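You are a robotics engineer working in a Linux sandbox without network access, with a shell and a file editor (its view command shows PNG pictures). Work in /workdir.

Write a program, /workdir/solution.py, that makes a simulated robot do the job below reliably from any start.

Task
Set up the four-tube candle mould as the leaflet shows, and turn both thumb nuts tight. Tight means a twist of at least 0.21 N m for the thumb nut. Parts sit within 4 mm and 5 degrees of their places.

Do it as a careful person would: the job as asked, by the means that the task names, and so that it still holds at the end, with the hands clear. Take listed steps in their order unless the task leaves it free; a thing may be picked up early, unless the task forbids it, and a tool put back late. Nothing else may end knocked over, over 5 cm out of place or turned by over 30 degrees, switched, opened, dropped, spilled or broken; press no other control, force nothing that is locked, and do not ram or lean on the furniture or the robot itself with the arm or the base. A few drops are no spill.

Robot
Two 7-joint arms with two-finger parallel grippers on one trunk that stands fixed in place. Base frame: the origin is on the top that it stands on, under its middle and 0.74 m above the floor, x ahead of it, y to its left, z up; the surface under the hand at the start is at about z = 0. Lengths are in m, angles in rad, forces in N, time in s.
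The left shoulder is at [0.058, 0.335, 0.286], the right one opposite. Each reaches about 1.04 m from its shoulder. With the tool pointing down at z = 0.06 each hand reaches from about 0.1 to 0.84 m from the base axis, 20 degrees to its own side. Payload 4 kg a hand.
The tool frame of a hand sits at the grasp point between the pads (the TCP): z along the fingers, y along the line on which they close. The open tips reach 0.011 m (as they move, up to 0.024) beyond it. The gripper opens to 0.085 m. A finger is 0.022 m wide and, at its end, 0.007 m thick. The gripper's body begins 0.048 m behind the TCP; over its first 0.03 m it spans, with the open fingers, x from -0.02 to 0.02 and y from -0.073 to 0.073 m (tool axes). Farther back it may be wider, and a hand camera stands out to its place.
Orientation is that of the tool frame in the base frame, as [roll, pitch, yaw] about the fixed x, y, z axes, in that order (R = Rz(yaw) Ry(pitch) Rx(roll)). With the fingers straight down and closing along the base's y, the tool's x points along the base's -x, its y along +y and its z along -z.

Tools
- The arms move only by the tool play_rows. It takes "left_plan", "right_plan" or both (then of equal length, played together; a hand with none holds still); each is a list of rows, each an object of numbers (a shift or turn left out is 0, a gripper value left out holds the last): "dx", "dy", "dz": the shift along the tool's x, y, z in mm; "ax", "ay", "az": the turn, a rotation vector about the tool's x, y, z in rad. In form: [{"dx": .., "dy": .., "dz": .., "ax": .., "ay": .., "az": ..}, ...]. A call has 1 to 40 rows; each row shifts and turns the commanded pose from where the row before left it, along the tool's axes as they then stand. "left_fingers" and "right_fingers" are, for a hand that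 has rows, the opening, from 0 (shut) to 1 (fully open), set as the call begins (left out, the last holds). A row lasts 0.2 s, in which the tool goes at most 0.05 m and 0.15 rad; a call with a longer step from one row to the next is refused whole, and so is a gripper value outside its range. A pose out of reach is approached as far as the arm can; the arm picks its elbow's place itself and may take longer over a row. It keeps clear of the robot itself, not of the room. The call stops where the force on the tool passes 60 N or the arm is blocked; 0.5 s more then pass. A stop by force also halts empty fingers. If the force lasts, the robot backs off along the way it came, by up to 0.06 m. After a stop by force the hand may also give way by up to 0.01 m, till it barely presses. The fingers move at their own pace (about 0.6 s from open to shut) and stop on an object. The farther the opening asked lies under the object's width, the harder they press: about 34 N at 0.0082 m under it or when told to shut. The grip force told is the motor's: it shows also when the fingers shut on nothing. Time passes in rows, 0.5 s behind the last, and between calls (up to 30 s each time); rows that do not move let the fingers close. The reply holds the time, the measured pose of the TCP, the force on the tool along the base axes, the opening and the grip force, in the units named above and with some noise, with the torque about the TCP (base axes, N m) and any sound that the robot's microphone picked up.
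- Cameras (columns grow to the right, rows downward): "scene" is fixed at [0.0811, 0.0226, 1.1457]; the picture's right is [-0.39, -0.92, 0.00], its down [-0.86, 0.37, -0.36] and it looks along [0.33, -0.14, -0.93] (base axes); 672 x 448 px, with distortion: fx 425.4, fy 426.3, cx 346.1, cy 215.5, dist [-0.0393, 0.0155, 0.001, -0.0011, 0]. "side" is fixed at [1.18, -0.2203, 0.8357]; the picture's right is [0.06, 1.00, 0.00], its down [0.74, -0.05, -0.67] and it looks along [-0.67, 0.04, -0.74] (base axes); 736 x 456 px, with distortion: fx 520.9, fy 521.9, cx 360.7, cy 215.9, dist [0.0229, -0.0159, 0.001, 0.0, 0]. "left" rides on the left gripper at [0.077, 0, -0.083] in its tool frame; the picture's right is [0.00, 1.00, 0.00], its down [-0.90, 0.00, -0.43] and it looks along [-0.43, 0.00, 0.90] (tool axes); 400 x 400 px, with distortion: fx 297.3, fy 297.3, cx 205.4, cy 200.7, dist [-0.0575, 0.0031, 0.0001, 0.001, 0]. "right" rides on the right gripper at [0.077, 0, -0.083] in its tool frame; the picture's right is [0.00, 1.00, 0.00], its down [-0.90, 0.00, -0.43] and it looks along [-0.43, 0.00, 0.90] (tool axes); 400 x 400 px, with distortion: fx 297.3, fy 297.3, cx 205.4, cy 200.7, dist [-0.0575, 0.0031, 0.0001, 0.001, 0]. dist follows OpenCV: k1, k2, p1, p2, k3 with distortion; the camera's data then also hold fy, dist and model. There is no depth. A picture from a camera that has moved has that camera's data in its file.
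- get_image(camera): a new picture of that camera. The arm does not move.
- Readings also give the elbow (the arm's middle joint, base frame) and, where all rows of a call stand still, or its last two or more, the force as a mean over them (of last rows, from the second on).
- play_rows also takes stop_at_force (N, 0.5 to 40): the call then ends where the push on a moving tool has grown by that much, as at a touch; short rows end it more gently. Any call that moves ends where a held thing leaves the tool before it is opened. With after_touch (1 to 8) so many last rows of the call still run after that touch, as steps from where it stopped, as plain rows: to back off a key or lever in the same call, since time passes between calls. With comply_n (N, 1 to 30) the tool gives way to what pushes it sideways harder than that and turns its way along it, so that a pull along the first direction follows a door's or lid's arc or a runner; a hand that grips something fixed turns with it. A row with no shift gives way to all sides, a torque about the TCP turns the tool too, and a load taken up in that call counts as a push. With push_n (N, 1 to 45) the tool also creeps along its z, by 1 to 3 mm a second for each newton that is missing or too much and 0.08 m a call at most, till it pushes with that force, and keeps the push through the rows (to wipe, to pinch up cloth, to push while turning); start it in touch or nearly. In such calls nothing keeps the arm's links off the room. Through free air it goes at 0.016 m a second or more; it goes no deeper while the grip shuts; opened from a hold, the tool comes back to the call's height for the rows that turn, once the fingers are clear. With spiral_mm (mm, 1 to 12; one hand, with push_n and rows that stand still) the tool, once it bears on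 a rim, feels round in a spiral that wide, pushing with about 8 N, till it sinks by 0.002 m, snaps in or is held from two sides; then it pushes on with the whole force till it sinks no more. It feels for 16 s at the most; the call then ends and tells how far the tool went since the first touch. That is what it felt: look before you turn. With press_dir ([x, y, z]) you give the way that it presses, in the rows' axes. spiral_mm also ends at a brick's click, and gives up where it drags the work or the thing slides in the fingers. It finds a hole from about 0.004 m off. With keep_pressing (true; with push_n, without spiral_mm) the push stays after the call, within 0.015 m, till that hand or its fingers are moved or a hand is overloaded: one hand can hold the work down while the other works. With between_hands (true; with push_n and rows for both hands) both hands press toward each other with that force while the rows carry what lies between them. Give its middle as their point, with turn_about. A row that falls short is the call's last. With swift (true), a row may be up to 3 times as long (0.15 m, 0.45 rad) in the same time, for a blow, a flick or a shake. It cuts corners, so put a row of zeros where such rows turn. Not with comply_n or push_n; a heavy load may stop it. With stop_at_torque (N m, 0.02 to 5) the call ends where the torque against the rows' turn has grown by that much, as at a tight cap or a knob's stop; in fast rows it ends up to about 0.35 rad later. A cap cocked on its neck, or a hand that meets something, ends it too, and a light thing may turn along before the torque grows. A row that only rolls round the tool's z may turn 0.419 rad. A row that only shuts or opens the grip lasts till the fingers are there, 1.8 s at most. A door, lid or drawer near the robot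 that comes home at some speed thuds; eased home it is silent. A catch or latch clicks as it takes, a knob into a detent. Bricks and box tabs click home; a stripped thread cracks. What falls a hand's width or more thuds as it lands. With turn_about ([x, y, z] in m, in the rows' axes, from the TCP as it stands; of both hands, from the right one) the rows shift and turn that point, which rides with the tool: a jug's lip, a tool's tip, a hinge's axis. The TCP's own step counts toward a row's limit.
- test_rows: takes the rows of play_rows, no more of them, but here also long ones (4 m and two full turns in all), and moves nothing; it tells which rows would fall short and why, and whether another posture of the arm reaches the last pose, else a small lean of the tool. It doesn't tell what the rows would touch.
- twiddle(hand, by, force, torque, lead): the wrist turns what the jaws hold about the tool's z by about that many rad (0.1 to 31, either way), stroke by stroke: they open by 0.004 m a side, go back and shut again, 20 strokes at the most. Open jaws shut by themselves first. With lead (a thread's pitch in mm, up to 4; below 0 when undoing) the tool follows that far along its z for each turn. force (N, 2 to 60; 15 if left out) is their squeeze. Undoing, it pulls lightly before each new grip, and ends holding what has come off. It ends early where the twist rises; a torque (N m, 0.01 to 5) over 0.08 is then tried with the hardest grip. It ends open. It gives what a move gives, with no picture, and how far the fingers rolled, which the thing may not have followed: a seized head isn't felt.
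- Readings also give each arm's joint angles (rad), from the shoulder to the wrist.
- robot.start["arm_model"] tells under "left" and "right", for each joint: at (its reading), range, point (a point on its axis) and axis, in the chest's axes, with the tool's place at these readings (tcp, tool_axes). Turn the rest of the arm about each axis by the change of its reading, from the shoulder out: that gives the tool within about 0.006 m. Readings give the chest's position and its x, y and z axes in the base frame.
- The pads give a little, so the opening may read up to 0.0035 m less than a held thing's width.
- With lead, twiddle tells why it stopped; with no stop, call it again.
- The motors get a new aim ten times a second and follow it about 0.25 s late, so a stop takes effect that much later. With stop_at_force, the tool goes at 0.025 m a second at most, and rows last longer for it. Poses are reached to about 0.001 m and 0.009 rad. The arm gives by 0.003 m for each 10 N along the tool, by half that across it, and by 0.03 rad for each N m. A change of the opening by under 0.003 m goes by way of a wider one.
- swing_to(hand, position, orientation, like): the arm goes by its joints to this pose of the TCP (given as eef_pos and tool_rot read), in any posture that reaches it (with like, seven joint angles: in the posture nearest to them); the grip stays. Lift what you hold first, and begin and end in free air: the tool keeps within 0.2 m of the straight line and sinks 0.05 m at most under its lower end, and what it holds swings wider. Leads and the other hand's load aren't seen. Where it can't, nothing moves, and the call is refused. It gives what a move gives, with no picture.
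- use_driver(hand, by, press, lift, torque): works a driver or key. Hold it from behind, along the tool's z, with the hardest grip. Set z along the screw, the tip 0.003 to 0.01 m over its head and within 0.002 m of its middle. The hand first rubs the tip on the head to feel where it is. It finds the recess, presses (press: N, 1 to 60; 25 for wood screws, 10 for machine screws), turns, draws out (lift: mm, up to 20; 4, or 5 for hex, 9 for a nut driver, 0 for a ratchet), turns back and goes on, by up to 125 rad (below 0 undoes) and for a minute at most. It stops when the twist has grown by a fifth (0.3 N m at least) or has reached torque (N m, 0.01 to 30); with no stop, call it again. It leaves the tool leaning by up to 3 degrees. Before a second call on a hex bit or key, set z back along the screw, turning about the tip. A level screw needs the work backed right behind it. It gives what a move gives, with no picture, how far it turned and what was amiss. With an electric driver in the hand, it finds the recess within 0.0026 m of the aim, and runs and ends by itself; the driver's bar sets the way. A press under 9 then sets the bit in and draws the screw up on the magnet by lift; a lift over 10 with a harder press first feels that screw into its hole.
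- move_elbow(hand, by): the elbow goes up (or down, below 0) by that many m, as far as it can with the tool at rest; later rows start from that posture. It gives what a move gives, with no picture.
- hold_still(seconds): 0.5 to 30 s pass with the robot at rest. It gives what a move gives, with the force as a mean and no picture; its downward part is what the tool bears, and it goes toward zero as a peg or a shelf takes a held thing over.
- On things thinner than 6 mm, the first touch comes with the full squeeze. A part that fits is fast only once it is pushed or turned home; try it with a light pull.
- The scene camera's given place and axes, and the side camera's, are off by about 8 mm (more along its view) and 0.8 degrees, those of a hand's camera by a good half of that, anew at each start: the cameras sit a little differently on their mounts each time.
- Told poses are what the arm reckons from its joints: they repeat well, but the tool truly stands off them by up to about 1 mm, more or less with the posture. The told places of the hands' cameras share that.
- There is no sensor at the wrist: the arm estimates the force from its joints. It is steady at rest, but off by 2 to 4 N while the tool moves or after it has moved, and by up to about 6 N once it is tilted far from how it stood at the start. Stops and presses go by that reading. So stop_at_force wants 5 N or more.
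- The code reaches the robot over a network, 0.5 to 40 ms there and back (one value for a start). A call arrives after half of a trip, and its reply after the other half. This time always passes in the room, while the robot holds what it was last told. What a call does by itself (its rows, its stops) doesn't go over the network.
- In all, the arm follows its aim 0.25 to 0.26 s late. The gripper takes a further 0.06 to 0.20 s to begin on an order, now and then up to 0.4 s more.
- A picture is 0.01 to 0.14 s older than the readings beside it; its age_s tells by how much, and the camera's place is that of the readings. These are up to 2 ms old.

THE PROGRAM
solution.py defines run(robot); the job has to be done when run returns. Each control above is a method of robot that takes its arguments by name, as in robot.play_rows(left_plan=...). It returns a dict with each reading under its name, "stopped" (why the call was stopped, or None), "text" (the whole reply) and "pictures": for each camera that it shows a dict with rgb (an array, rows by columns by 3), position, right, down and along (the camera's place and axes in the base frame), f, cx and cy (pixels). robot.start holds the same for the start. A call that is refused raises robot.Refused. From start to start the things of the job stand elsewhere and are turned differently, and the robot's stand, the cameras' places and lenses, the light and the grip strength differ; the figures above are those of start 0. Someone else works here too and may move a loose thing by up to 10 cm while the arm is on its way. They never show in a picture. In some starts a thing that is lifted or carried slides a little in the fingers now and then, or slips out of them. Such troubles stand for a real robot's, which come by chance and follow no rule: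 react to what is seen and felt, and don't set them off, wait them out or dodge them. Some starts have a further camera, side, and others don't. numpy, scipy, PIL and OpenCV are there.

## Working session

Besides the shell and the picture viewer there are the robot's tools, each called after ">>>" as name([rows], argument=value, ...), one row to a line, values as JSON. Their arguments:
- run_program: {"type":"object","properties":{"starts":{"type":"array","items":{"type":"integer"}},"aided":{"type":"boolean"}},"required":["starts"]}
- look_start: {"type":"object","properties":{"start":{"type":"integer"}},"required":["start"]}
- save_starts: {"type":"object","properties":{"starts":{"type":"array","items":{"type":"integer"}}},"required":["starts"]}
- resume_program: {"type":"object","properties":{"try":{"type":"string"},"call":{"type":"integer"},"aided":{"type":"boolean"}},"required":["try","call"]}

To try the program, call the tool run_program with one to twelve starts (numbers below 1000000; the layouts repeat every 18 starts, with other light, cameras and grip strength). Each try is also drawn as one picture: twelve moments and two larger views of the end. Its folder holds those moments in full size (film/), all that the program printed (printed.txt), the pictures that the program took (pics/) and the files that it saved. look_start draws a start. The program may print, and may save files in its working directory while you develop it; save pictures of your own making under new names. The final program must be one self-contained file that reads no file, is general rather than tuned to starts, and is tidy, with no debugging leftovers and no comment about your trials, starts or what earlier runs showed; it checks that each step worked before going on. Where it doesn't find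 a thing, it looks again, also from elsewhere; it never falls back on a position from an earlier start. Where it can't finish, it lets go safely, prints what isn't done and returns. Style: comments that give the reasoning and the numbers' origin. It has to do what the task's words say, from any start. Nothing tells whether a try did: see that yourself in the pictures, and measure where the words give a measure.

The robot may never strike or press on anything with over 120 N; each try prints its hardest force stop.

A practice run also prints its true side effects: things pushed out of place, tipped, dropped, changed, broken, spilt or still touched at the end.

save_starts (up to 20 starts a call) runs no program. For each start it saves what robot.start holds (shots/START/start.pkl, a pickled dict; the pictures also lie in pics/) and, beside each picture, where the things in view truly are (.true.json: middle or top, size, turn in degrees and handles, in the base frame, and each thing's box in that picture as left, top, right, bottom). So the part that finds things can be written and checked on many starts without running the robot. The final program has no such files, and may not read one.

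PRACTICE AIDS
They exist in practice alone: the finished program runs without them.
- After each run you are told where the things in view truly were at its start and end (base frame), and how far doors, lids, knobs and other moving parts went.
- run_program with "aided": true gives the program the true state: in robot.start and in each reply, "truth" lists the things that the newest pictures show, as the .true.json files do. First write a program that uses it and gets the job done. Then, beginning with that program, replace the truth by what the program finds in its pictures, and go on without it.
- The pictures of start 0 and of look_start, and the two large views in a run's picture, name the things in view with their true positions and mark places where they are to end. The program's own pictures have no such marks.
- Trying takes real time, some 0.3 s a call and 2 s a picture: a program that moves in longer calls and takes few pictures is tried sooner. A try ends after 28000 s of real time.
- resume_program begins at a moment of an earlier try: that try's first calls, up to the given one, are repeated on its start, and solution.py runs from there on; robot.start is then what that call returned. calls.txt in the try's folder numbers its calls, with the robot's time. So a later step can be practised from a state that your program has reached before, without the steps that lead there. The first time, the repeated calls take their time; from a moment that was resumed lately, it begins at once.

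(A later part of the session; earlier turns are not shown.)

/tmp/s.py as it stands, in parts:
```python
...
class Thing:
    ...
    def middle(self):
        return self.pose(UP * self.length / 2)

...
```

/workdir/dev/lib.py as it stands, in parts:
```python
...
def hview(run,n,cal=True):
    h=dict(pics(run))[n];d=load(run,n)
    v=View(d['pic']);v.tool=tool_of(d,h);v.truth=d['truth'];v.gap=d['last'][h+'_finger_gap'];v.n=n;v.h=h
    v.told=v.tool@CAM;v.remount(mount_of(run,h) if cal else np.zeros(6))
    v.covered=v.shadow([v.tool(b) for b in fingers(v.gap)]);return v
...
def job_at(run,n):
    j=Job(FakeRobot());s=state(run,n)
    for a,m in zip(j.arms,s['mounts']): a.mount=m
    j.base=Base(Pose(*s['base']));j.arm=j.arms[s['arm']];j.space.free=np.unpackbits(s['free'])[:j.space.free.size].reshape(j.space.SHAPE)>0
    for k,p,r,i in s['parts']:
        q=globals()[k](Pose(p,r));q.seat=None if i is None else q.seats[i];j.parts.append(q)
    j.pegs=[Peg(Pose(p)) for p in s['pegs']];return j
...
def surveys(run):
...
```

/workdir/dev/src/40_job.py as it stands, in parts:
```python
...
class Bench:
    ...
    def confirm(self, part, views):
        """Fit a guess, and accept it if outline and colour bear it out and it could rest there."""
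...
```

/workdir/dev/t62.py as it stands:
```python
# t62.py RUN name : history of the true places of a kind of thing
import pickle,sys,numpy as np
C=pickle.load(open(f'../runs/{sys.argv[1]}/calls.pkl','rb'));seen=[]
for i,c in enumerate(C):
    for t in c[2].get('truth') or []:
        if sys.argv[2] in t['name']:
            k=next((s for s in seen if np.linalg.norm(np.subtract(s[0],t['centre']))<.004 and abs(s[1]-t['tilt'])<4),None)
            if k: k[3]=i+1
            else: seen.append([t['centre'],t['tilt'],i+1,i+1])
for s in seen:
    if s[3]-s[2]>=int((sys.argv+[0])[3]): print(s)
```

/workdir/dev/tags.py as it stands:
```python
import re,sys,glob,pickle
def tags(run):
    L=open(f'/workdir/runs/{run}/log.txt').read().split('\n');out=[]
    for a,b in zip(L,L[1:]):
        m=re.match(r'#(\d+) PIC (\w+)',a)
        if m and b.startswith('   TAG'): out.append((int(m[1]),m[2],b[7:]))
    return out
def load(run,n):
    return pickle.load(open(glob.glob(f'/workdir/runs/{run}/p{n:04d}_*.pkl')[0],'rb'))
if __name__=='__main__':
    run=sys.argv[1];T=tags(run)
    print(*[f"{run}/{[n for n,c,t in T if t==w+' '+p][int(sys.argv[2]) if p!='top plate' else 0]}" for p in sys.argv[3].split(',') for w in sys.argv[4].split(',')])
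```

```bash
cd /workdir/dev; f=../runs/035_start1038/log.txt; n=$(grep -n "TROUBLE install the top plate does" $f | head -1 | cut -d: -f1); sed -n "$((n-22)),$((n+70))p" $f | grep -v "PIC\|swing\|track_base" | sed -e "s/  */ /g; s/ M \[[^]]*\]//; s/ F \[[^]]*\]//; s/stopped in row [0-9]* ([a-z]* hand)/STOP/; s/: the force on the tool changed.*//; s/ r \[[^]]*\]//; s/ q \[.*\]//" | cut -c1-150
```

```text
 FIT refit_held top plate q 0.84 at [488.7 -0.4 202.2] d [-0. 0. 0.1] tilt 0.2 err [-0.3 0.5 0.2] ttilt 0.0 dyaw 0.43
 FIT take_aim row of tubes q 0.82 at [488. 0.3 0. ] d [0.1 0.1 0. ] tilt 0.0 
#435 [704] play_ r {'n': 1} p [488.3 -0.3 218.9] g 52.1 24.4
#436 [706] play_ r {'stop_at_force': 7, 'n': 6} p [488.3 -0.6 190.5] g 52.1 24.0
 FIT refit_held top plate q 0.86 at [488.5 -0.3 173.7] d [-0. -0. -0.] tilt 0.2 err [-0.5 0.6 -0.3] ttilt 0.0 dyaw -0.57
 FIT take_aim row of tubes q 0.83 at [487.8 -0.6 0. ] d [-0.2 -0.8 0. ] tilt 0.0 
#438 [707] play_ r {'n': 1} p [487.7 -1.2 191. ] g 52.1 23.6
#439 [710] play_ r {'stop_at_force': 12, 'n': 10} p [488.4 -0.5 156. ] g 52.1 24.3 STOP
#440 [711] play_ r {'right_fingers': 0.778, 'n': 3} p [487.7 -1.3 156. ] g 66.7 0.1
#441 [713] play_ r {'n': 7} p [487.8 -1.1 219. ] g 66.7 0.0
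>> inspect top plate 
#443 [717] play_ r {'right_fingers': 1.0, 'n': 3} p [404.5 35.8 346.4] g 85.2 0.0
 FIT confirm top plate q 0.95 at [487.5 -0.8 140.5] d [-0.1 -1. 4.5] tilt 0.0 err [-1.5 -0.8 1.5] ttilt 2.0 dyaw 0.22
!! TROUBLE install the top plate does not sit in its place
>> recover top plate 
>> let_go
#449 [724] play_ r {'right_fingers': 1.0, 'n': 3} p [502.1 -90.3 346.4] g 85.2 0.1
>> survey [ 0.487 -0.001 0.15 ]
 FIT confirm thumb nut q 0.74 at [350.4 68.4 0.2] d [-2.1 0.3 -4.3] tilt 0.0 err [ 0.4 0.4 -0.3] ttilt 0.0 z 8 yaw -44
 FIT confirm top plate q 0.95 at [487.3 -0.8 140.2] d [-0.7 -0.8 4.2] tilt 0.0 err [-1.7 -0.8 1.2] ttilt 2.0 dyaw 0.38
 FIT confirm top plate q 0.97 at [488. -0.3 140.2] d [-3.5 -3. -9.9] tilt 1.4 err [-0.8 -0.3 1.2] ttilt 2.0 dyaw 0.42
 FIT confirm top plate q 0.97 at [488.3 -0.2 139.7] d [ -0.4 -5.7 -12.6] tilt 1.6 err [-0.4 -0.1 0.7] ttilt 2.0 dyaw 0.41
 FIT confirm top plate q 0.97 at [488.4 -0.2 145.7] d [ -0.9 -5. -15. ] tilt 178.5 err [ -0.7 -0.3 -11.3] ttilt 2.0 dyaw 0.41
 FIT confirm top plate q 0.97 at [488.1 -0.3 146.2] d [ -4.3 -2. -15.8] tilt 178.7 err [ -1. -0.4 -10.8] ttilt 2.0 dyaw 0.42
 FIT confirm top plate q 0.97 at [488.6 -0.2 146. ] d [ -6.7 1. -13.7] tilt 177.6 err [ -0.8 -0.1 -11. ] ttilt 2.0 dyaw 0.40
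 FIT confirm top plate q 0.97 at [488.3 -0.2 139.7] d [ -6.3 0.3 -11.6] tilt 1.5 err [-0.5 -0.1 0.7] ttilt 2.0 dyaw 0.41
<< survey cpu 9.7 
 thumb nut [131. 84. 0.] tilt 0 q 0.73 err [-0.3 -0.2 -0.5] ttilt 0.0 z 8 yaw -90
 top plate [488. -0. 140.] tilt 2 q 0.97 err [-0.4 -0.1 0.7] ttilt 2.0 dyaw 0.41
 thumb nut [350. 68. 0.] tilt 0 q 0.74 err [ 0.4 0.4 -0.5] ttilt 0.0 z 8 yaw -44
>> inspect tube 
 FIT confirm tube q 0.77 at [501.9 12.1 22.9] d [ 0.4 -1.1 -0.1] tilt 0.0 err [-0.1 0.1 -0.1] ttilt 0.0
>> inspect tube 
 FIT confirm spacer sleeve q 0.91 at [573.8 80.8 18.2] d [ 0.5 -0.1 -0.8] tilt 0.0 err [-0.2 0.8 -1.3] ttilt 0.0
>> inspect spacer sleeve 
 FIT confirm spacer sleeve q 0.89 at [574.1 81.1 18.8] d [ 0.4 -0.3 -0.2] tilt 0.0 err [ 0.1 1.1 -0.7] ttilt 0.0
 FIT confirm spacer sleeve q 0.82 at [402.8 -80.5 17.6] d [ 0.7 0. -1.4] tilt 0.0 err [-0.2 0.5 -1.9] ttilt 0.0
>> inspect spacer sleeve 
 FIT confirm spacer sleeve q 0.81 at [402.7 -80.8 18.5] d [ 1. 0.5 -0.5] tilt 0.0 err [-0.3 0.2 -1. ] ttilt 0.0
 FIT confirm tube q 0.72 at [473.4 -13.1 22.9] d [-0.3 0.1 -0.1] tilt 0.0 err [ 0.4 0.9 -0.1] ttilt 0.0
>> install top plate 
>> plan top plate 
```

```bash
cd /workdir/dev; python t62.py 035_start1020 "mould tube" 2; grep -B1 "TROUBLE fetch\|TROUBLE insert\|TROUBLE hand" ../runs/035_start1020/log.txt | grep -v "^--" | cut -c1-120; for s in 1027 1024 1099; do echo $s; grep -B1 "TROUBLE examine" ../runs/035_start$s/log.txt | cut -c1-80; python t62.py 035_start$s "thumb nut" 6; done
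```

```text
[[0.792, -0.173, 0.069], 0, 1, 200]
[[0.757, -0.229, 0.069], 0, 1, 228]
[[0.722, -0.285, 0.069], 0, 1, 256]
[[0.687, -0.341, 0.069], 0, 1, 283]
[[0.446, -0.04, 0.256], 0, 204, 206]
[[0.445, -0.039, 0.104], 0, 207, 209]
[[0.446, -0.04, 0.083], 0, 210, 969]
[[0.473, -0.013, 0.255], 0, 232, 234]
[[0.473, -0.014, 0.106], 0, 235, 237]
[[0.473, -0.014, 0.083], 0, 238, 969]
[[0.441, -0.199, 0.014], 90, 262, 395]
[[0.529, 0.039, 0.255], 0, 287, 289]
[[0.53, 0.039, 0.105], 0, 290, 292]
[[0.53, 0.039, 0.083], 1, 293, 969]
[[0.437, -0.202, 0.013], 90, 396, 642]
[[0.438, -0.044, 0.424], 131, 646, 655]
[[0.499, 0.013, 0.253], 179, 656, 658]
[[0.503, 0.013, 0.103], 179, 659, 661]
[[0.503, 0.013, 0.083], 179, 662, 969]
#82 [171] play_ r {'stop_at_force': 7, 'n': 38} p [532.1  31.7 218.5] r [-3.138 -0.202  0.759] F [ 0.3 -0.1 -0.7] M [ 0.
!! TROUBLE insert the wick pin is not between the fingers
#260 [457] swing r {} p [526.2  36.3 300.7] r [ 3.136 -0.202  0.763] F [0.3 1.5 1.2] M [-0.18  0.1  -0.09] g 0.0 33.8 q 
!! TROUBLE insert the tube is not between the fingers
#366 [631] play_ r {'stop_at_force': 7, 'n': 8} p [ 476.5 -239.8   43.5] r [ 3.138  0.601 -0.838] F [ 3.1 -0.3 -0.2] M [
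!! TROUBLE fetch the fingers met something over the tube
#397 [684] play_ r {'n': 1} p [ 480.  -230.3   49.6] r [ 2.747  0.264 -1.009] F [ 2.3 -0.1  4.4] M [-0.12  0.25 -0.07] g
!! TROUBLE fetch the tube is not between the fingers
#501 [868] play_ r {'n': 2} p [ 328.5 -373.6   69.6] r [ 2.749  0.003 -2.349] F [2.2 0.5 1.5] M [-0.14  0.29  0.11] g 43
!! TROUBLE fetch the tube is not where it was seen
1027
#408 PIC left
!! TROUBLE examine it is not clear how the thumb nut lies
[[0.345, 0.254, 0.017], 0, 1, 378]
[[0.207, 0.335, 0.008], 0, 1, 401]
[[0.495, -0.19, 0.157], 0, 388, 494]
[[0.217, 0.389, 0.008], 0, 404, 449]
[[0.61, 0.016, 0.157], 0, 459, 538]
[[0.495, -0.19, 0.151], 0, 495, 587]
[[0.61, 0.017, 0.151], 0, 539, 587]
1024
#465 PIC left
!! TROUBLE examine it is not clear how the thumb nut lies
[[0.19, 0.331, 0.017], 0, 1, 552]
[[0.463, 0.197, 0.008], 0, 1, 453]
[[0.486, 0.149, 0.008], 0, 454, 512]
[[0.632, -0.057, 0.157], 0, 522, 597]
[[0.404, 0.006, 0.157], 0, 562, 641]
[[0.632, -0.057, 0.151], 0, 598, 690]
[[0.405, 0.006, 0.151], 0, 642, 690]
1099
#374 PIC right
!! TROUBLE examine it is not clear how the thumb nut lies
[[0.345, 0.254, 0.017], 0, 1, 362]
[[0.207, 0.335, 0.008], 0, 1, 462]
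[[0.358, 0.161, 0.017], 0, 365, 419]
[[0.495, -0.19, 0.157], 0, 429, 506]
[[0.61, 0.016, 0.157], 0, 472, 550]
[[0.495, -0.19, 0.151], 0, 507, 641]
[[0.61, 0.016, 0.151], 0, 551, 641]
```

```bash
cd /workdir/dev; ./sg 035_start1020 260 650 150 | grep "^ tube \[\|TROUBLE fetch\|<< plan\|FIT fetch\|>> survey" | uniq | cut -c1-120; ls ../runs/035_start1020/p0{31,35,36,49,50}*
```

```text
>> survey [0.529 0.039 0.255]
<< plan cpu 0.1 (right, pick tilt 0.20 yaw -0.39 h 0.106)
 FIT fetch tube q 0.93 at [687.2 -341.5 9.] d [-0. 0.4 -0.] tilt 0.0 err [-0.8 0.5 -0.] ttilt 0.0
 FIT fetch tube q 0.96 at [687.5 -341.8 9.] d [0.3 -0.3 -0.] tilt 0.0 err [-0.5 0.2 -0.] ttilt 0.0
>> survey [0.3 0.208 0.015]
>> survey [0.141 0.094 0.015]
>> survey [0.708 -0.217 0.015]
>> survey [0.3 0.208 0.015]
>> survey [0.142 0.094 0.015]
>> survey [0.496 0.025 0.015]
>> survey [0.488 -0. 0.]
>> survey [0.42 0.1 0.01]
>> survey [0.42 -0.14 0.01]
 tube [480. -244. 13.] tilt 90 q 0.88 err [-2. -1.7 -0.5] ttilt 90.0
<< plan cpu 0.4 (right, pick tilt 0.60 yaw -0.82 h 0.007)
 FIT fetch tube q 0.83 at [484. -248.7 13.5] d [4. -4.2 -0.] tilt 90.0 err [2.4 -5.5 -0.5] ttilt 90.0
 FIT fetch tube q 0.53 at [481. -244.9 13.5] d [1. -0.5 -0.] tilt 90.0 err [-0.1 -1.3 -0.5] ttilt 90.0
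!! TROUBLE fetch the fingers met something over the tube
>> survey [0.44 -0.2 0.013]
 tube [480. -245. 13.] tilt 90 q 0.92 err [-1.9 -1.4 -0.5] ttilt 90.0
>> survey [0.487 -0. 0.]
 tube [490. -233. 41.] tilt 103 q 0.84 err [4.2 4. 12.8] ttilt 90.0
<< plan cpu 0.4 (right, pick tilt 0.47 yaw -0.90 h 0.007)
 FIT fetch tube q 0.80 at [486.3 -240.3 40.5] d [-3.5 -7.7 -0.] tilt 103.2 err [3.4 -0.7 12.8] ttilt 90.0
 FIT fetch tube q 0.65 at [485.9 -244.5 40.] d [1.2 -5.5 0.] tilt 103.2 err [4.4 -3.3 12.3] ttilt 90.0
!! TROUBLE fetch the tube is not between the fingers
>> survey [0.443 -0.199 0.025]
 tube [473. -250. 13.] tilt 90 q 0.86 err [-1.5 -1. 0.5] ttilt 90.0
>> survey [0.488 -0. 0.]
>> survey [0.708 -0.217 0.015]
>> survey [0.3 0.207 0.015]
>> survey [0.142 0.093 0.015]
>> survey [0.496 0.025 0.015]
>> survey [0.488 -0. 0.]
>> survey [0.42 0.1 0.01]
>> survey [0.42 -0.14 0.01]
 tube [473. -251. 13.] tilt 90 q 0.84 err [-1.8 -2. 0.5] ttilt 90.0
>> survey [0.66 0.1 0.01]
 tube [473. -251. 13.] tilt 90 q 0.84 err [-1.8 -2. 0.5] ttilt 90.0
>> survey [0.66 -0.14 0.01]
 tube [476. -247. 25.] tilt 96 q 0.79 err [-0.1 0.3 6.2] ttilt 90.0
>> survey [0.18 0.1 0.01]
 tube [476. -247. 25.] tilt 96 q 0.79 err [-0.1 0.3 6.2] ttilt 90.0
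>> survey [0.42 0.34 0.01]
 tube [476. -247. 25.] tilt 96 q 0.79 err [-0.1 0.3 6.2] ttilt 90.0
>> survey [0.42 -0.38 0.01]
 tube [471. -250. 13.] tilt 90 q 0.79 err [-3.2 -1.4 0.5] ttilt 90.0
 tube [312. -379. 13.] tilt 90 q 0.57 err [-81.5 -133.1 0.5] ttilt 90.0
<< plan cpu 0.4 (right, pick tilt 0.39 yaw -2.35 h 0.015)
 FIT fetch tube q 0.53 at [310.5 -384.2 13.5] d [-1.9 -5.5 -0.] tilt 90.0 err [-83.5 -138.4 0.5] ttilt 90.0
 FIT fetch tube q 0.32 at [314.1 -380.5 13.5] d [0. 0. 0.] tilt 90.0 err [-79.9 -134.7 0.5] ttilt 90.0
!! TROUBLE fetch the tube is not where it was seen
>> survey [0.356 -0.338 0.013]
 tube [472. -250. 13.] tilt 90 q 0.83 err [-2.2 -1.4 0.5] ttilt 90.0
>> survey [0.487 -0.001 0.]
>> survey [0.708 -0.217 0.015]
>> survey [0.3 0.208 0.015]
>> survey [0.141 0.094 0.015]
>> survey [0.496 0.025 0.015]
>> survey [0.488 -0. -0.]
>> survey [0.42 0.1 0.01]
>> survey [0.42 -0.14 0.01]
 tube [473. -250. 13.] tilt 90 q 0.85 err [-1.7 -1.8 0.5] ttilt 90.0
>> survey [0.66 0.1 0.01]
 tube [473. -250. 13.] tilt 90 q 0.85 err [-1.7 -1.8 0.5] ttilt 90.0
>> survey [0.66 -0.14 0.01]
 tube [477. -246. 27.] tilt 97 q 0.78 err [0.6 0.9 7.4] ttilt 90.0
>> survey [0.18 0.1 0.01]
 tube [477. -246. 27.] tilt 97 q 0.78 err [0.6 0.9 7.4] ttilt 90.0
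>> survey [0.42 0.34 0.01]
 tube [477. -246. 27.] tilt 97 q 0.78 err [0.6 0.9 7.4] ttilt 90.0
>> survey [0.42 -0.38 0.01]
 tube [472. -250. 13.] tilt 90 q 0.76 err [-2.1 -1. 0.5] ttilt 90.0
>> survey [0.66 -0.38 0.01]
 tube [472. -250. 13.] tilt 90 q 0.76 err [-2.1 -1. 0.5] ttilt 90.0
 tube [483. -259. 22.] tilt 69 q 0.63 err [11.4 -11.8 29.7] ttilt 90.0
>> survey [0.18 0.34 0.01]
 tube [472. -250. 13.] tilt 90 q 0.76 err [-2.1 -1. 0.5] ttilt 90.0
 tube [483. -259. 22.] tilt 69 q 0.63 err [11.4 -11.8 29.7] ttilt 90.0
>> survey [0.9 -0.14 0.01]
 tube [472. -250. 13.] tilt 90 q 0.76 err [-2.1 -1. 0.5] ttilt 90.0
 tube [483. -259. 22.] tilt 69 q 0.63 err [11.4 -11.8 29.7] ttilt 90.0
>> survey [0.18 -0.38 0.01]
 tube [472. -250. 13.] tilt 90 q 0.76 err [-2.1 -1. 0.5] ttilt 90.0
 tube [483. -259. 22.] tilt 69 q 0.63 err [11.4 -11.8 29.7] ttilt 90.0
<< plan cpu 0.4 (left, pick tilt 0.39 yaw -0.87 h 0.015)
 FIT fetch tube q 0.00 at [472.4 -250. 13.5] d [0. 0. 0.] tilt 90.0 err [-2.1 -1. 0.5] ttilt 90.0
 FIT fetch tube q 0.74 at [478.4 -247.6 13.5] d [6. 2.4 -0.] tilt 90.0 err [3.8 1.3 0.5] ttilt 90.0
../runs/035_start1020/p0310_right.pkl
../runs/035_start1020/p0312_right.pkl
../runs/035_start1020/p0314_right.pkl
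../runs/035_start1020/p0316_scene.pkl
../runs/035_start1020/p0317_side.pkl
../runs/035_start1020/p0319_right.pkl
../runs/035_start1020/p0351_right.pkl
../runs/035_start1020/p0353_right.pkl
../runs/035_start1020/p0355_right.pkl
../runs/035_start1020/p0357_right.pkl
../runs/035_start1020/p0359_right.pkl
../runs/035_start1020/p0362_right.pkl
../runs/035_start1020/p0364_right.pkl
../runs/035_start1020/p0491_right.pkl
../runs/035_start1020/p0493_right.pkl
../runs/035_start1020/p0495_right.pkl
../runs/035_start1020/p0498_right.pkl
../runs/035_start1020/p0500_right.pkl
../runs/035_start1020/p0507_right.pkl
```

```bash
cd /workdir/dev; cat lib.py | head -60; cat t43.py; grep -n ">> survey\|<< survey" -A0 ../runs/035_start1020/log.txt | wc -l; ls ../runs/035_start1020/s0[345]*
```

```text
import glob as _g,pickle,json,sys,os
_d=os.path.dirname(os.path.abspath(__file__))
for _f in sorted(_g.glob(_d+'/src/*.py')): exec(compile(open(_f).read(),_f,'exec'))
from tags import tags,load
import glob
np.set_printoptions(precision=2,suppress=True,linewidth=200)
def tool_of(d,h): return Pose(d['last'][h+'_eef_pos'],Rotation.from_euler('xyz',d['last'][h+'_tool_rot']).as_matrix())
def show(v,loops=(),sc=2,crop=None,mask=None):
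    im=np.clip(v.rgb-6,0,255).astype(np.uint8)[...,::-1].copy();o=np.zeros(2)
    if mask is not None: im[cv2.morphologyEx(mask,cv2.MORPH_GRADIENT,np.ones((2,2),np.uint8))>0]=(255,0,255)
    if crop is not None:
        c,r=crop;o=np.round(c)-r;im=cv2.getRectSubPix(im,(2*r+1,2*r+1),tuple(map(float,np.round(c))))
    im=cv2.resize(im,None,fx=sc,fy=sc,interpolation=cv2.INTER_CUBIC)
    for P,col in zip(loops,[(0,255,255),(255,0,0),(0,0,255),(0,255,0)]*20):
        for u in v.project(P)-o:
            if abs(u).max()<3000: cv2.circle(im,tuple(np.round((u+.5)*sc-.5).astype(int).tolist()),1,col,-1)
    return im
def sheet(ims,cols,f='a.png'):
    h=max(i.shape[0] for i in ims);w=max(i.shape[1] for i in ims)
    G=np.zeros((h*((len(ims)+cols-1)//cols),w*cols,3),np.uint8)
    for k,i in enumerate(ims): G[k//cols*h:k//cols*h+i.shape[0],k%cols*w:k%cols*w+i.shape[1]]=i if i.ndim==3 else i[...,None]
    cv2.imwrite(_d+'/'+f,G)
CAM=Pose([.077,0,-.083],Rotation.from_matrix(np.array([[0,1,0],[-.903,0,-.429],[-.429,0,.903]]).T).as_matrix())
class FakeRobot:
    Refused=ValueError
    def __init__(s): s.start=pickle.load(open('/workdir/shots/0/start.pkl','rb'))
def pics(run,h=None): return sorted((int(os.path.basename(f)[1:5]),f.split('_')[-1][:-4]) for f in glob.glob(f'/workdir/runs/{run}/p*_{h or "*"}.pkl'))
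def state(run,n):
    F=sorted(glob.glob(f'/workdir/runs/{run}/s????.pkl'));F=[f for k,f in enumerate(F) if int(f[-8:-4])<=n or k<2]
    return pickle.load(open(F[-1],'rb')) if F else None
def hview(run,n,cal=True):
    h=dict(pics(run))[n];d=load(run,n)
    v=View(d['pic']);v.tool=tool_of(d,h);v.truth=d['truth'];v.gap=d['last'][h+'_finger_gap'];v.n=n;v.h=h
    v.told=v.tool@CAM;v.remount(mount_of(run,h) if cal else np.zeros(6))
    v.covered=v.shadow([v.tool(b) for b in fingers(v.gap)]);return v
_MC={}
def mount_of(run,h):
    if int(run[:3])>=23:
        s=state(run,0);m=s['mounts'][h=='right'];L=CAM.inverse()@Pose(*s['lens'][h=='right'])@Pose(m[:3],turn(m[3:]));return np.append(L.pos,turn_of(L.rot))
    if 16<=int(run[:3])<22: return state(run,0)['mounts'][h=='right']
    if (run,h) not in _MC:
        V=[hview(run,n,False) for n,_ in pics(run,h)[:5]]
        b=Base((slabs(V[0],'green',.017,.28,.08) or [Pose(*state(run,0)['base'])])[0].at_height(0));m=np.zeros(6);S=b.bodies()[1:]
        p=fit(V,b.edges,b.pose,[0.01, 0.01, 0.0005, 0, 0, 0.05] + [0.005] * 3 + [0.01] * 3,(18, 14, 10, 7, 5, 3, 2, 1.5),S,mount=m)
        _MC[run,h]=m;_MC[run,h,'q']=(support(V,b.edges,p,S),np.median([np.median(abs(v.match(v.tool,e,'darker',4,None)(v.tool))) for v in V for e in PAD_EDGES]))
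    return _MC[run,h]
def tpose(t): return Pose(at(t['centre'],t['foot_top_z'][0]),about_z(np.radians(t['yaw'])))
def job_at(run,n):
    j=Job(FakeRobot());s=state(run,n)
    for a,m in zip(j.arms,s['mounts']): a.mount=m
    j.base=Base(Pose(*s['base']));j.arm=j.arms[s['arm']];j.space.free=np.unpackbits(s['free'])[:j.space.free.size].reshape(j.space.SHAPE)>0
    for k,p,r,i in s['parts']:
        q=globals()[k](Pose(p,r));q.seat=None if i is None else q.seats[i];j.parts.append(q)
    j.pegs=[Peg(Pose(p)) for p in s['pegs']];return j
KIND={'wick pin':Pin,'mould tube':Tube,'spacer sleeve':Spacer,'top plate':Plate,'thumb nut':Nut,'mould base':Base}
def surveys(run):
    import re
    out=[];cur=None
    for l in open(f'/workdir/runs/{run}/log.txt'):
        if l.startswith('>> survey'): cur=(np.array(re.findall(r'-?\d+\.\d*',l)[:3],float),[])
# t43.py RUN/START/N kind : show the candidates of one survey
from lib import *
from t19 import replay
r,s,n=sys.argv[1].split('/');run=f'0{r}_start{s}';p,N=next(x for x in surveys(run) if x[1][0]>=int(n));K=globals()[sys.argv[2]]
j,V,log=replay(run,p,N,K)
print(N)
for q in log:
    if type(q) is K and q.score>.3: print(np.round(q.middle()*1e3).astype(int).tolist(),'tilt',round(np.degrees(q.pose.tilt)),'q',round(float(q.score),2),'kept',int(q in j.parts),'low %.0f'%(q.lowest()*1e3),'doubt %.2f'%j.space.doubt(q.middle()+circle(.03,0,n=8)))
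print([(t['centre'],t['tilt']) for t in V[0].truth or [] if KIND.get(t['name']) is K]);sheet([overlay(v,j.parts,1.1) for v in V],3)
187
../runs/035_start1020/s0302.pkl
../runs/035_start1020/s0308.pkl
../runs/035_start1020/s0314.pkl
../runs/035_start1020/s0323.pkl
../runs/035_start1020/s0329.pkl
../runs/035_start1020/s0335.pkl
../runs/035_start1020/s0341.pkl
../runs/035_start1020/s0347.pkl
../runs/035_start1020/s0353.pkl
../runs/035_start1020/s0359.pkl
../runs/035_start1020/s0376.pkl
../runs/035_start1020/s0382.pkl
../runs/035_start1020/s0407.pkl
../runs/035_start1020/s0413.pkl
../runs/035_start1020/s0428.pkl
../runs/035_start1020/s0434.pkl
../runs/035_start1020/s0440.pkl
../runs/035_start1020/s0446.pkl
../runs/035_start1020/s0452.pkl
../runs/035_start1020/s0458.pkl
../runs/035_start1020/s0464.pkl
../runs/035_start1020/s0471.pkl
../runs/035_start1020/s0477.pkl
../runs/035_start1020/s0483.pkl
../runs/035_start1020/s0489.pkl
../runs/035_start1020/s0495.pkl
../runs/035_start1020/s0512.pkl
../runs/035_start1020/s0518.pkl
../runs/035_start1020/s0533.pkl
../runs/035_start1020/s0539.pkl
../runs/035_start1020/s0545.pkl
../runs/035_start1020/s0551.pkl
../runs/035_start1020/s0557.pkl
../runs/035_start1020/s0563.pkl
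../runs/035_start1020/s0569.pkl
../runs/035_start1020/s0576.pkl
../runs/035_start1020/s0582.pkl
../runs/035_start1020/s0588.pkl
../runs/035_start1020/s0594.pkl
```

```bash
cd /workdir/dev; export OMP_NUM_THREADS=1; python t43.py 35/1020/377 Tube; cat > t73.py <<'EOF'
from lib import *
run='035_start1020';N=next(x for x in surveys(run) if x[1][0]>=370)[1];V=[hview(run,n) for n in N];print(N)
for n in (382,477,582,600,607):
    j=job_at(run,n)
    for p in [p for p in j.parts if type(p) is Tube and not p.seat]:
        a=np.round(p.middle()*1e3),round(np.degrees(p.pose.tilt));r=j.confirm(p,V);print(n,a,'->',r,np.round(p.middle()*1e3),round(np.degrees(p.pose.tilt)),p.score)
EOF
python t73.py
```

```text
[378, 380, 382]
[271, -159, 60] tilt 0 q 0.83 kept 0 low 0 doubt 1.00
[530, 38, 83] tilt 0 q 0.64 kept 0 low 23 doubt 0.00
[524, 33, 84] tilt 7 q 0.62 kept 0 low 22 doubt 0.00
[446, -40, 83] tilt 0 q 0.88 kept 0 low 23 doubt 0.00
[474, -14, 83] tilt 0 q 0.92 kept 0 low 23 doubt 0.00
[480, -7, 83] tilt 9 q 0.92 kept 0 low 22 doubt 0.00
[445, -197, 25] tilt 102 q 0.84 kept 0 low 0 doubt 0.12
[289, 167, 16] tilt 90 q 0.4 kept 0 low 3 doubt 0.00
[421, -169, 28] tilt 84 q 0.41 kept 0 low 9 doubt 0.12
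[444, -194, 26] tilt 102 q 0.81 kept 0 low 0 doubt 0.12
[444, -197, 25] tilt 102 q 0.84 kept 1 low 0 doubt 0.12
[447, -195, 28] tilt 96 q 0.82 kept 0 low 9 doubt 0.12
[399, 203, 36] tilt 90 q 0.34 kept 0 low 23 doubt 0.00
[399, 203, 36] tilt 109 q 0.32 kept 0 low 3 doubt 0.00
[399, 203, 36] tilt 71 q 0.32 kept 0 low 3 doubt 0.00
[310, 99, 36] tilt 90 q 0.37 kept 0 low 23 doubt 0.00
[310, 99, 36] tilt 109 q 0.41 kept 0 low 3 doubt 0.00
[310, 99, 36] tilt 71 q 0.36 kept 0 low 3 doubt 0.00
[337, 131, 36] tilt 90 q 0.35 kept 0 low 23 doubt 0.00
[337, 131, 36] tilt 109 q 0.31 kept 0 low 3 doubt 0.00
[337, 131, 36] tilt 71 q 0.36 kept 0 low 3 doubt 0.00
[([0.446, -0.04, 0.083], 0), ([0.473, -0.014, 0.083], 0), ([0.441, -0.199, 0.014], 90), ([0.529, 0.039, 0.083], 0)]
[372, 374, 376]
382 (array([ 445., -195.,   27.]), 103) -> True [ 439. -201.   13.] 90 0.9191006365981832
477 (array([ 436., -203.,   19.]), 96) -> True [ 439. -201.   13.] 90 0.9219168777763405
582 (array([ 437., -202.,   20.]), 97) -> True [ 438. -201.   13.] 90 0.9215276152383255
600 (array([ 434., -204.,   13.]), 90) -> True [ 439. -200.   13.] 90 0.9151644447575998
607 (array([ 434., -204.,   13.]), 90) -> True [ 439. -200.   13.] 90 0.9151644447575998
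607 (array([ 447., -215.,   43.]), 69) -> True [ 439. -201.   13.] 90 0.922817695104248
```

View /workdir/dev/a.png

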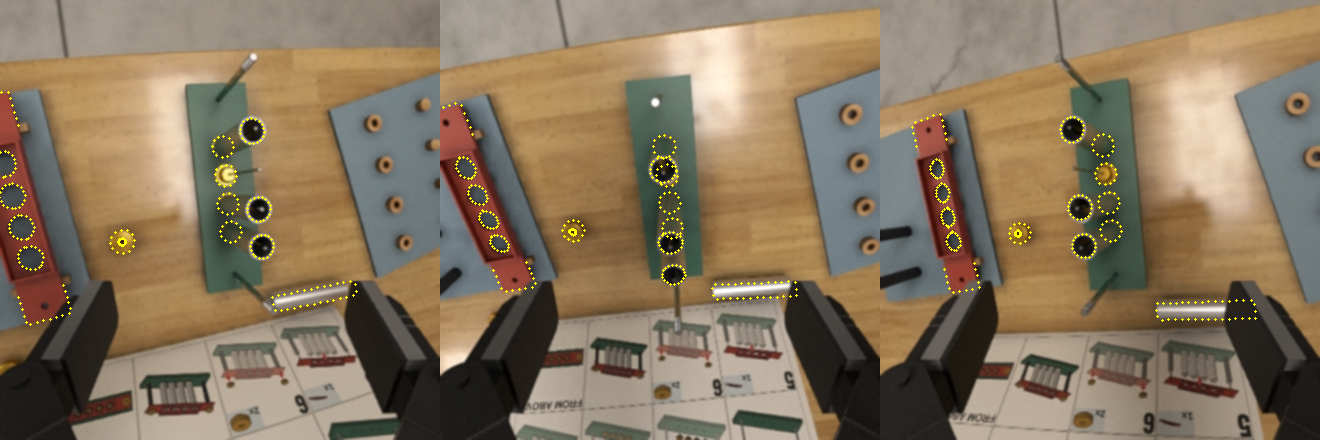

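```bash
cd /workdir/dev; ls; wc -l src/*.py; cat build; cat rep.py
```

```text
a.png
b.png
build
cal11.pkl
cal4.pkl
cases.pkl
cr.py
devlog.py
devlog2.py
e1.py
e2.py
ev.py
final_v1.py
fl
grid.py
hook_drop.py
hook_gather.py
hook_knock.py
hook_park.py
hook_plate.py
kin.py
leaf.png
lg
lib.py
lib0.py
m0.png
m1.png
m2.png
m6.npy
mont.py
old_motion.py
old_vision.py
pg.py
plates.pkl
rep.py
same.py
sg
src
src_024
src_bare
src_before_handover
src_before_plate
st.py
strips.pkl
t1.py
t10.py
t11.py
t12.py
t13.py
t14.py
t15.py
t16.py
t17.py
t18.py
t19.py
t2.py
t20.py
t21.py
t22.py
t23.py
t24.py
t25.py
t25b.py
t25c.py
t26.py
t27.py
t28.py
t29.py
t3.py
t30.py
t31.py
t32.py
t33.py
t34.py
t35.py
t36.py
t37.py
t38.py
t39.py
t4.py
t40.py
t41.py
t42.py
t43.py
t44.py
t45.py
t46.py
t47.py
t48.py
t49.py
t5.py
t50.py
t51.py
t52.py
t53.py
t54.py
t55.py
t56.py
t57.py
t58.py
t6.py
t60.py
t61.py
t62.py
t63.py
t7.py
t70.py
t71.py
t72.py
t73.py
t8.py
t9.py
tab.py
tags.py
tubes.pkl
tw
vis0.py
x1.py
x2.py
x3.py
x4.py
x5.py
x6.py
x7.py
x8.py
xc.py
  147 src/00_geometry.py
  334 src/10_vision.py
  475 src/20_things.py
  302 src/30_arm.py
  637 src/40_job.py
 1895 total
#!/bin/bash
# build [extra files]: development build with logging
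cd /workdir/dev; cat src/*.py devlog2.py "$@" devlog.py > ../solution.py; python3 -c "import ast;ast.parse(open('/workdir/solution.py').read())"
def rep(f,*pairs):
    f='/workdir/dev/'+f;s=open(f).read()
    for a,b in zip(pairs[::2],pairs[1::2]):
        assert s.count(a)==1,(s.count(a),a);s=s.replace(a,b)
    open(f,'w').write(s)
def repdef(f,name,new,after=''):
    import re
    f='/workdir/dev/'+f;s=open(f).read();o=s.index(after)
    m=re.compile(r'^( *)def '+name+r'\(',re.M).search(s,o);n=len(m[1])
    e=re.compile(r'\n\n+(?= {0,%d}\S)|\n\Z'%n).search(s,m.end())
    open(f,'w').write(s[:m.start()]+new.strip('\n')+s[e.start():])
```

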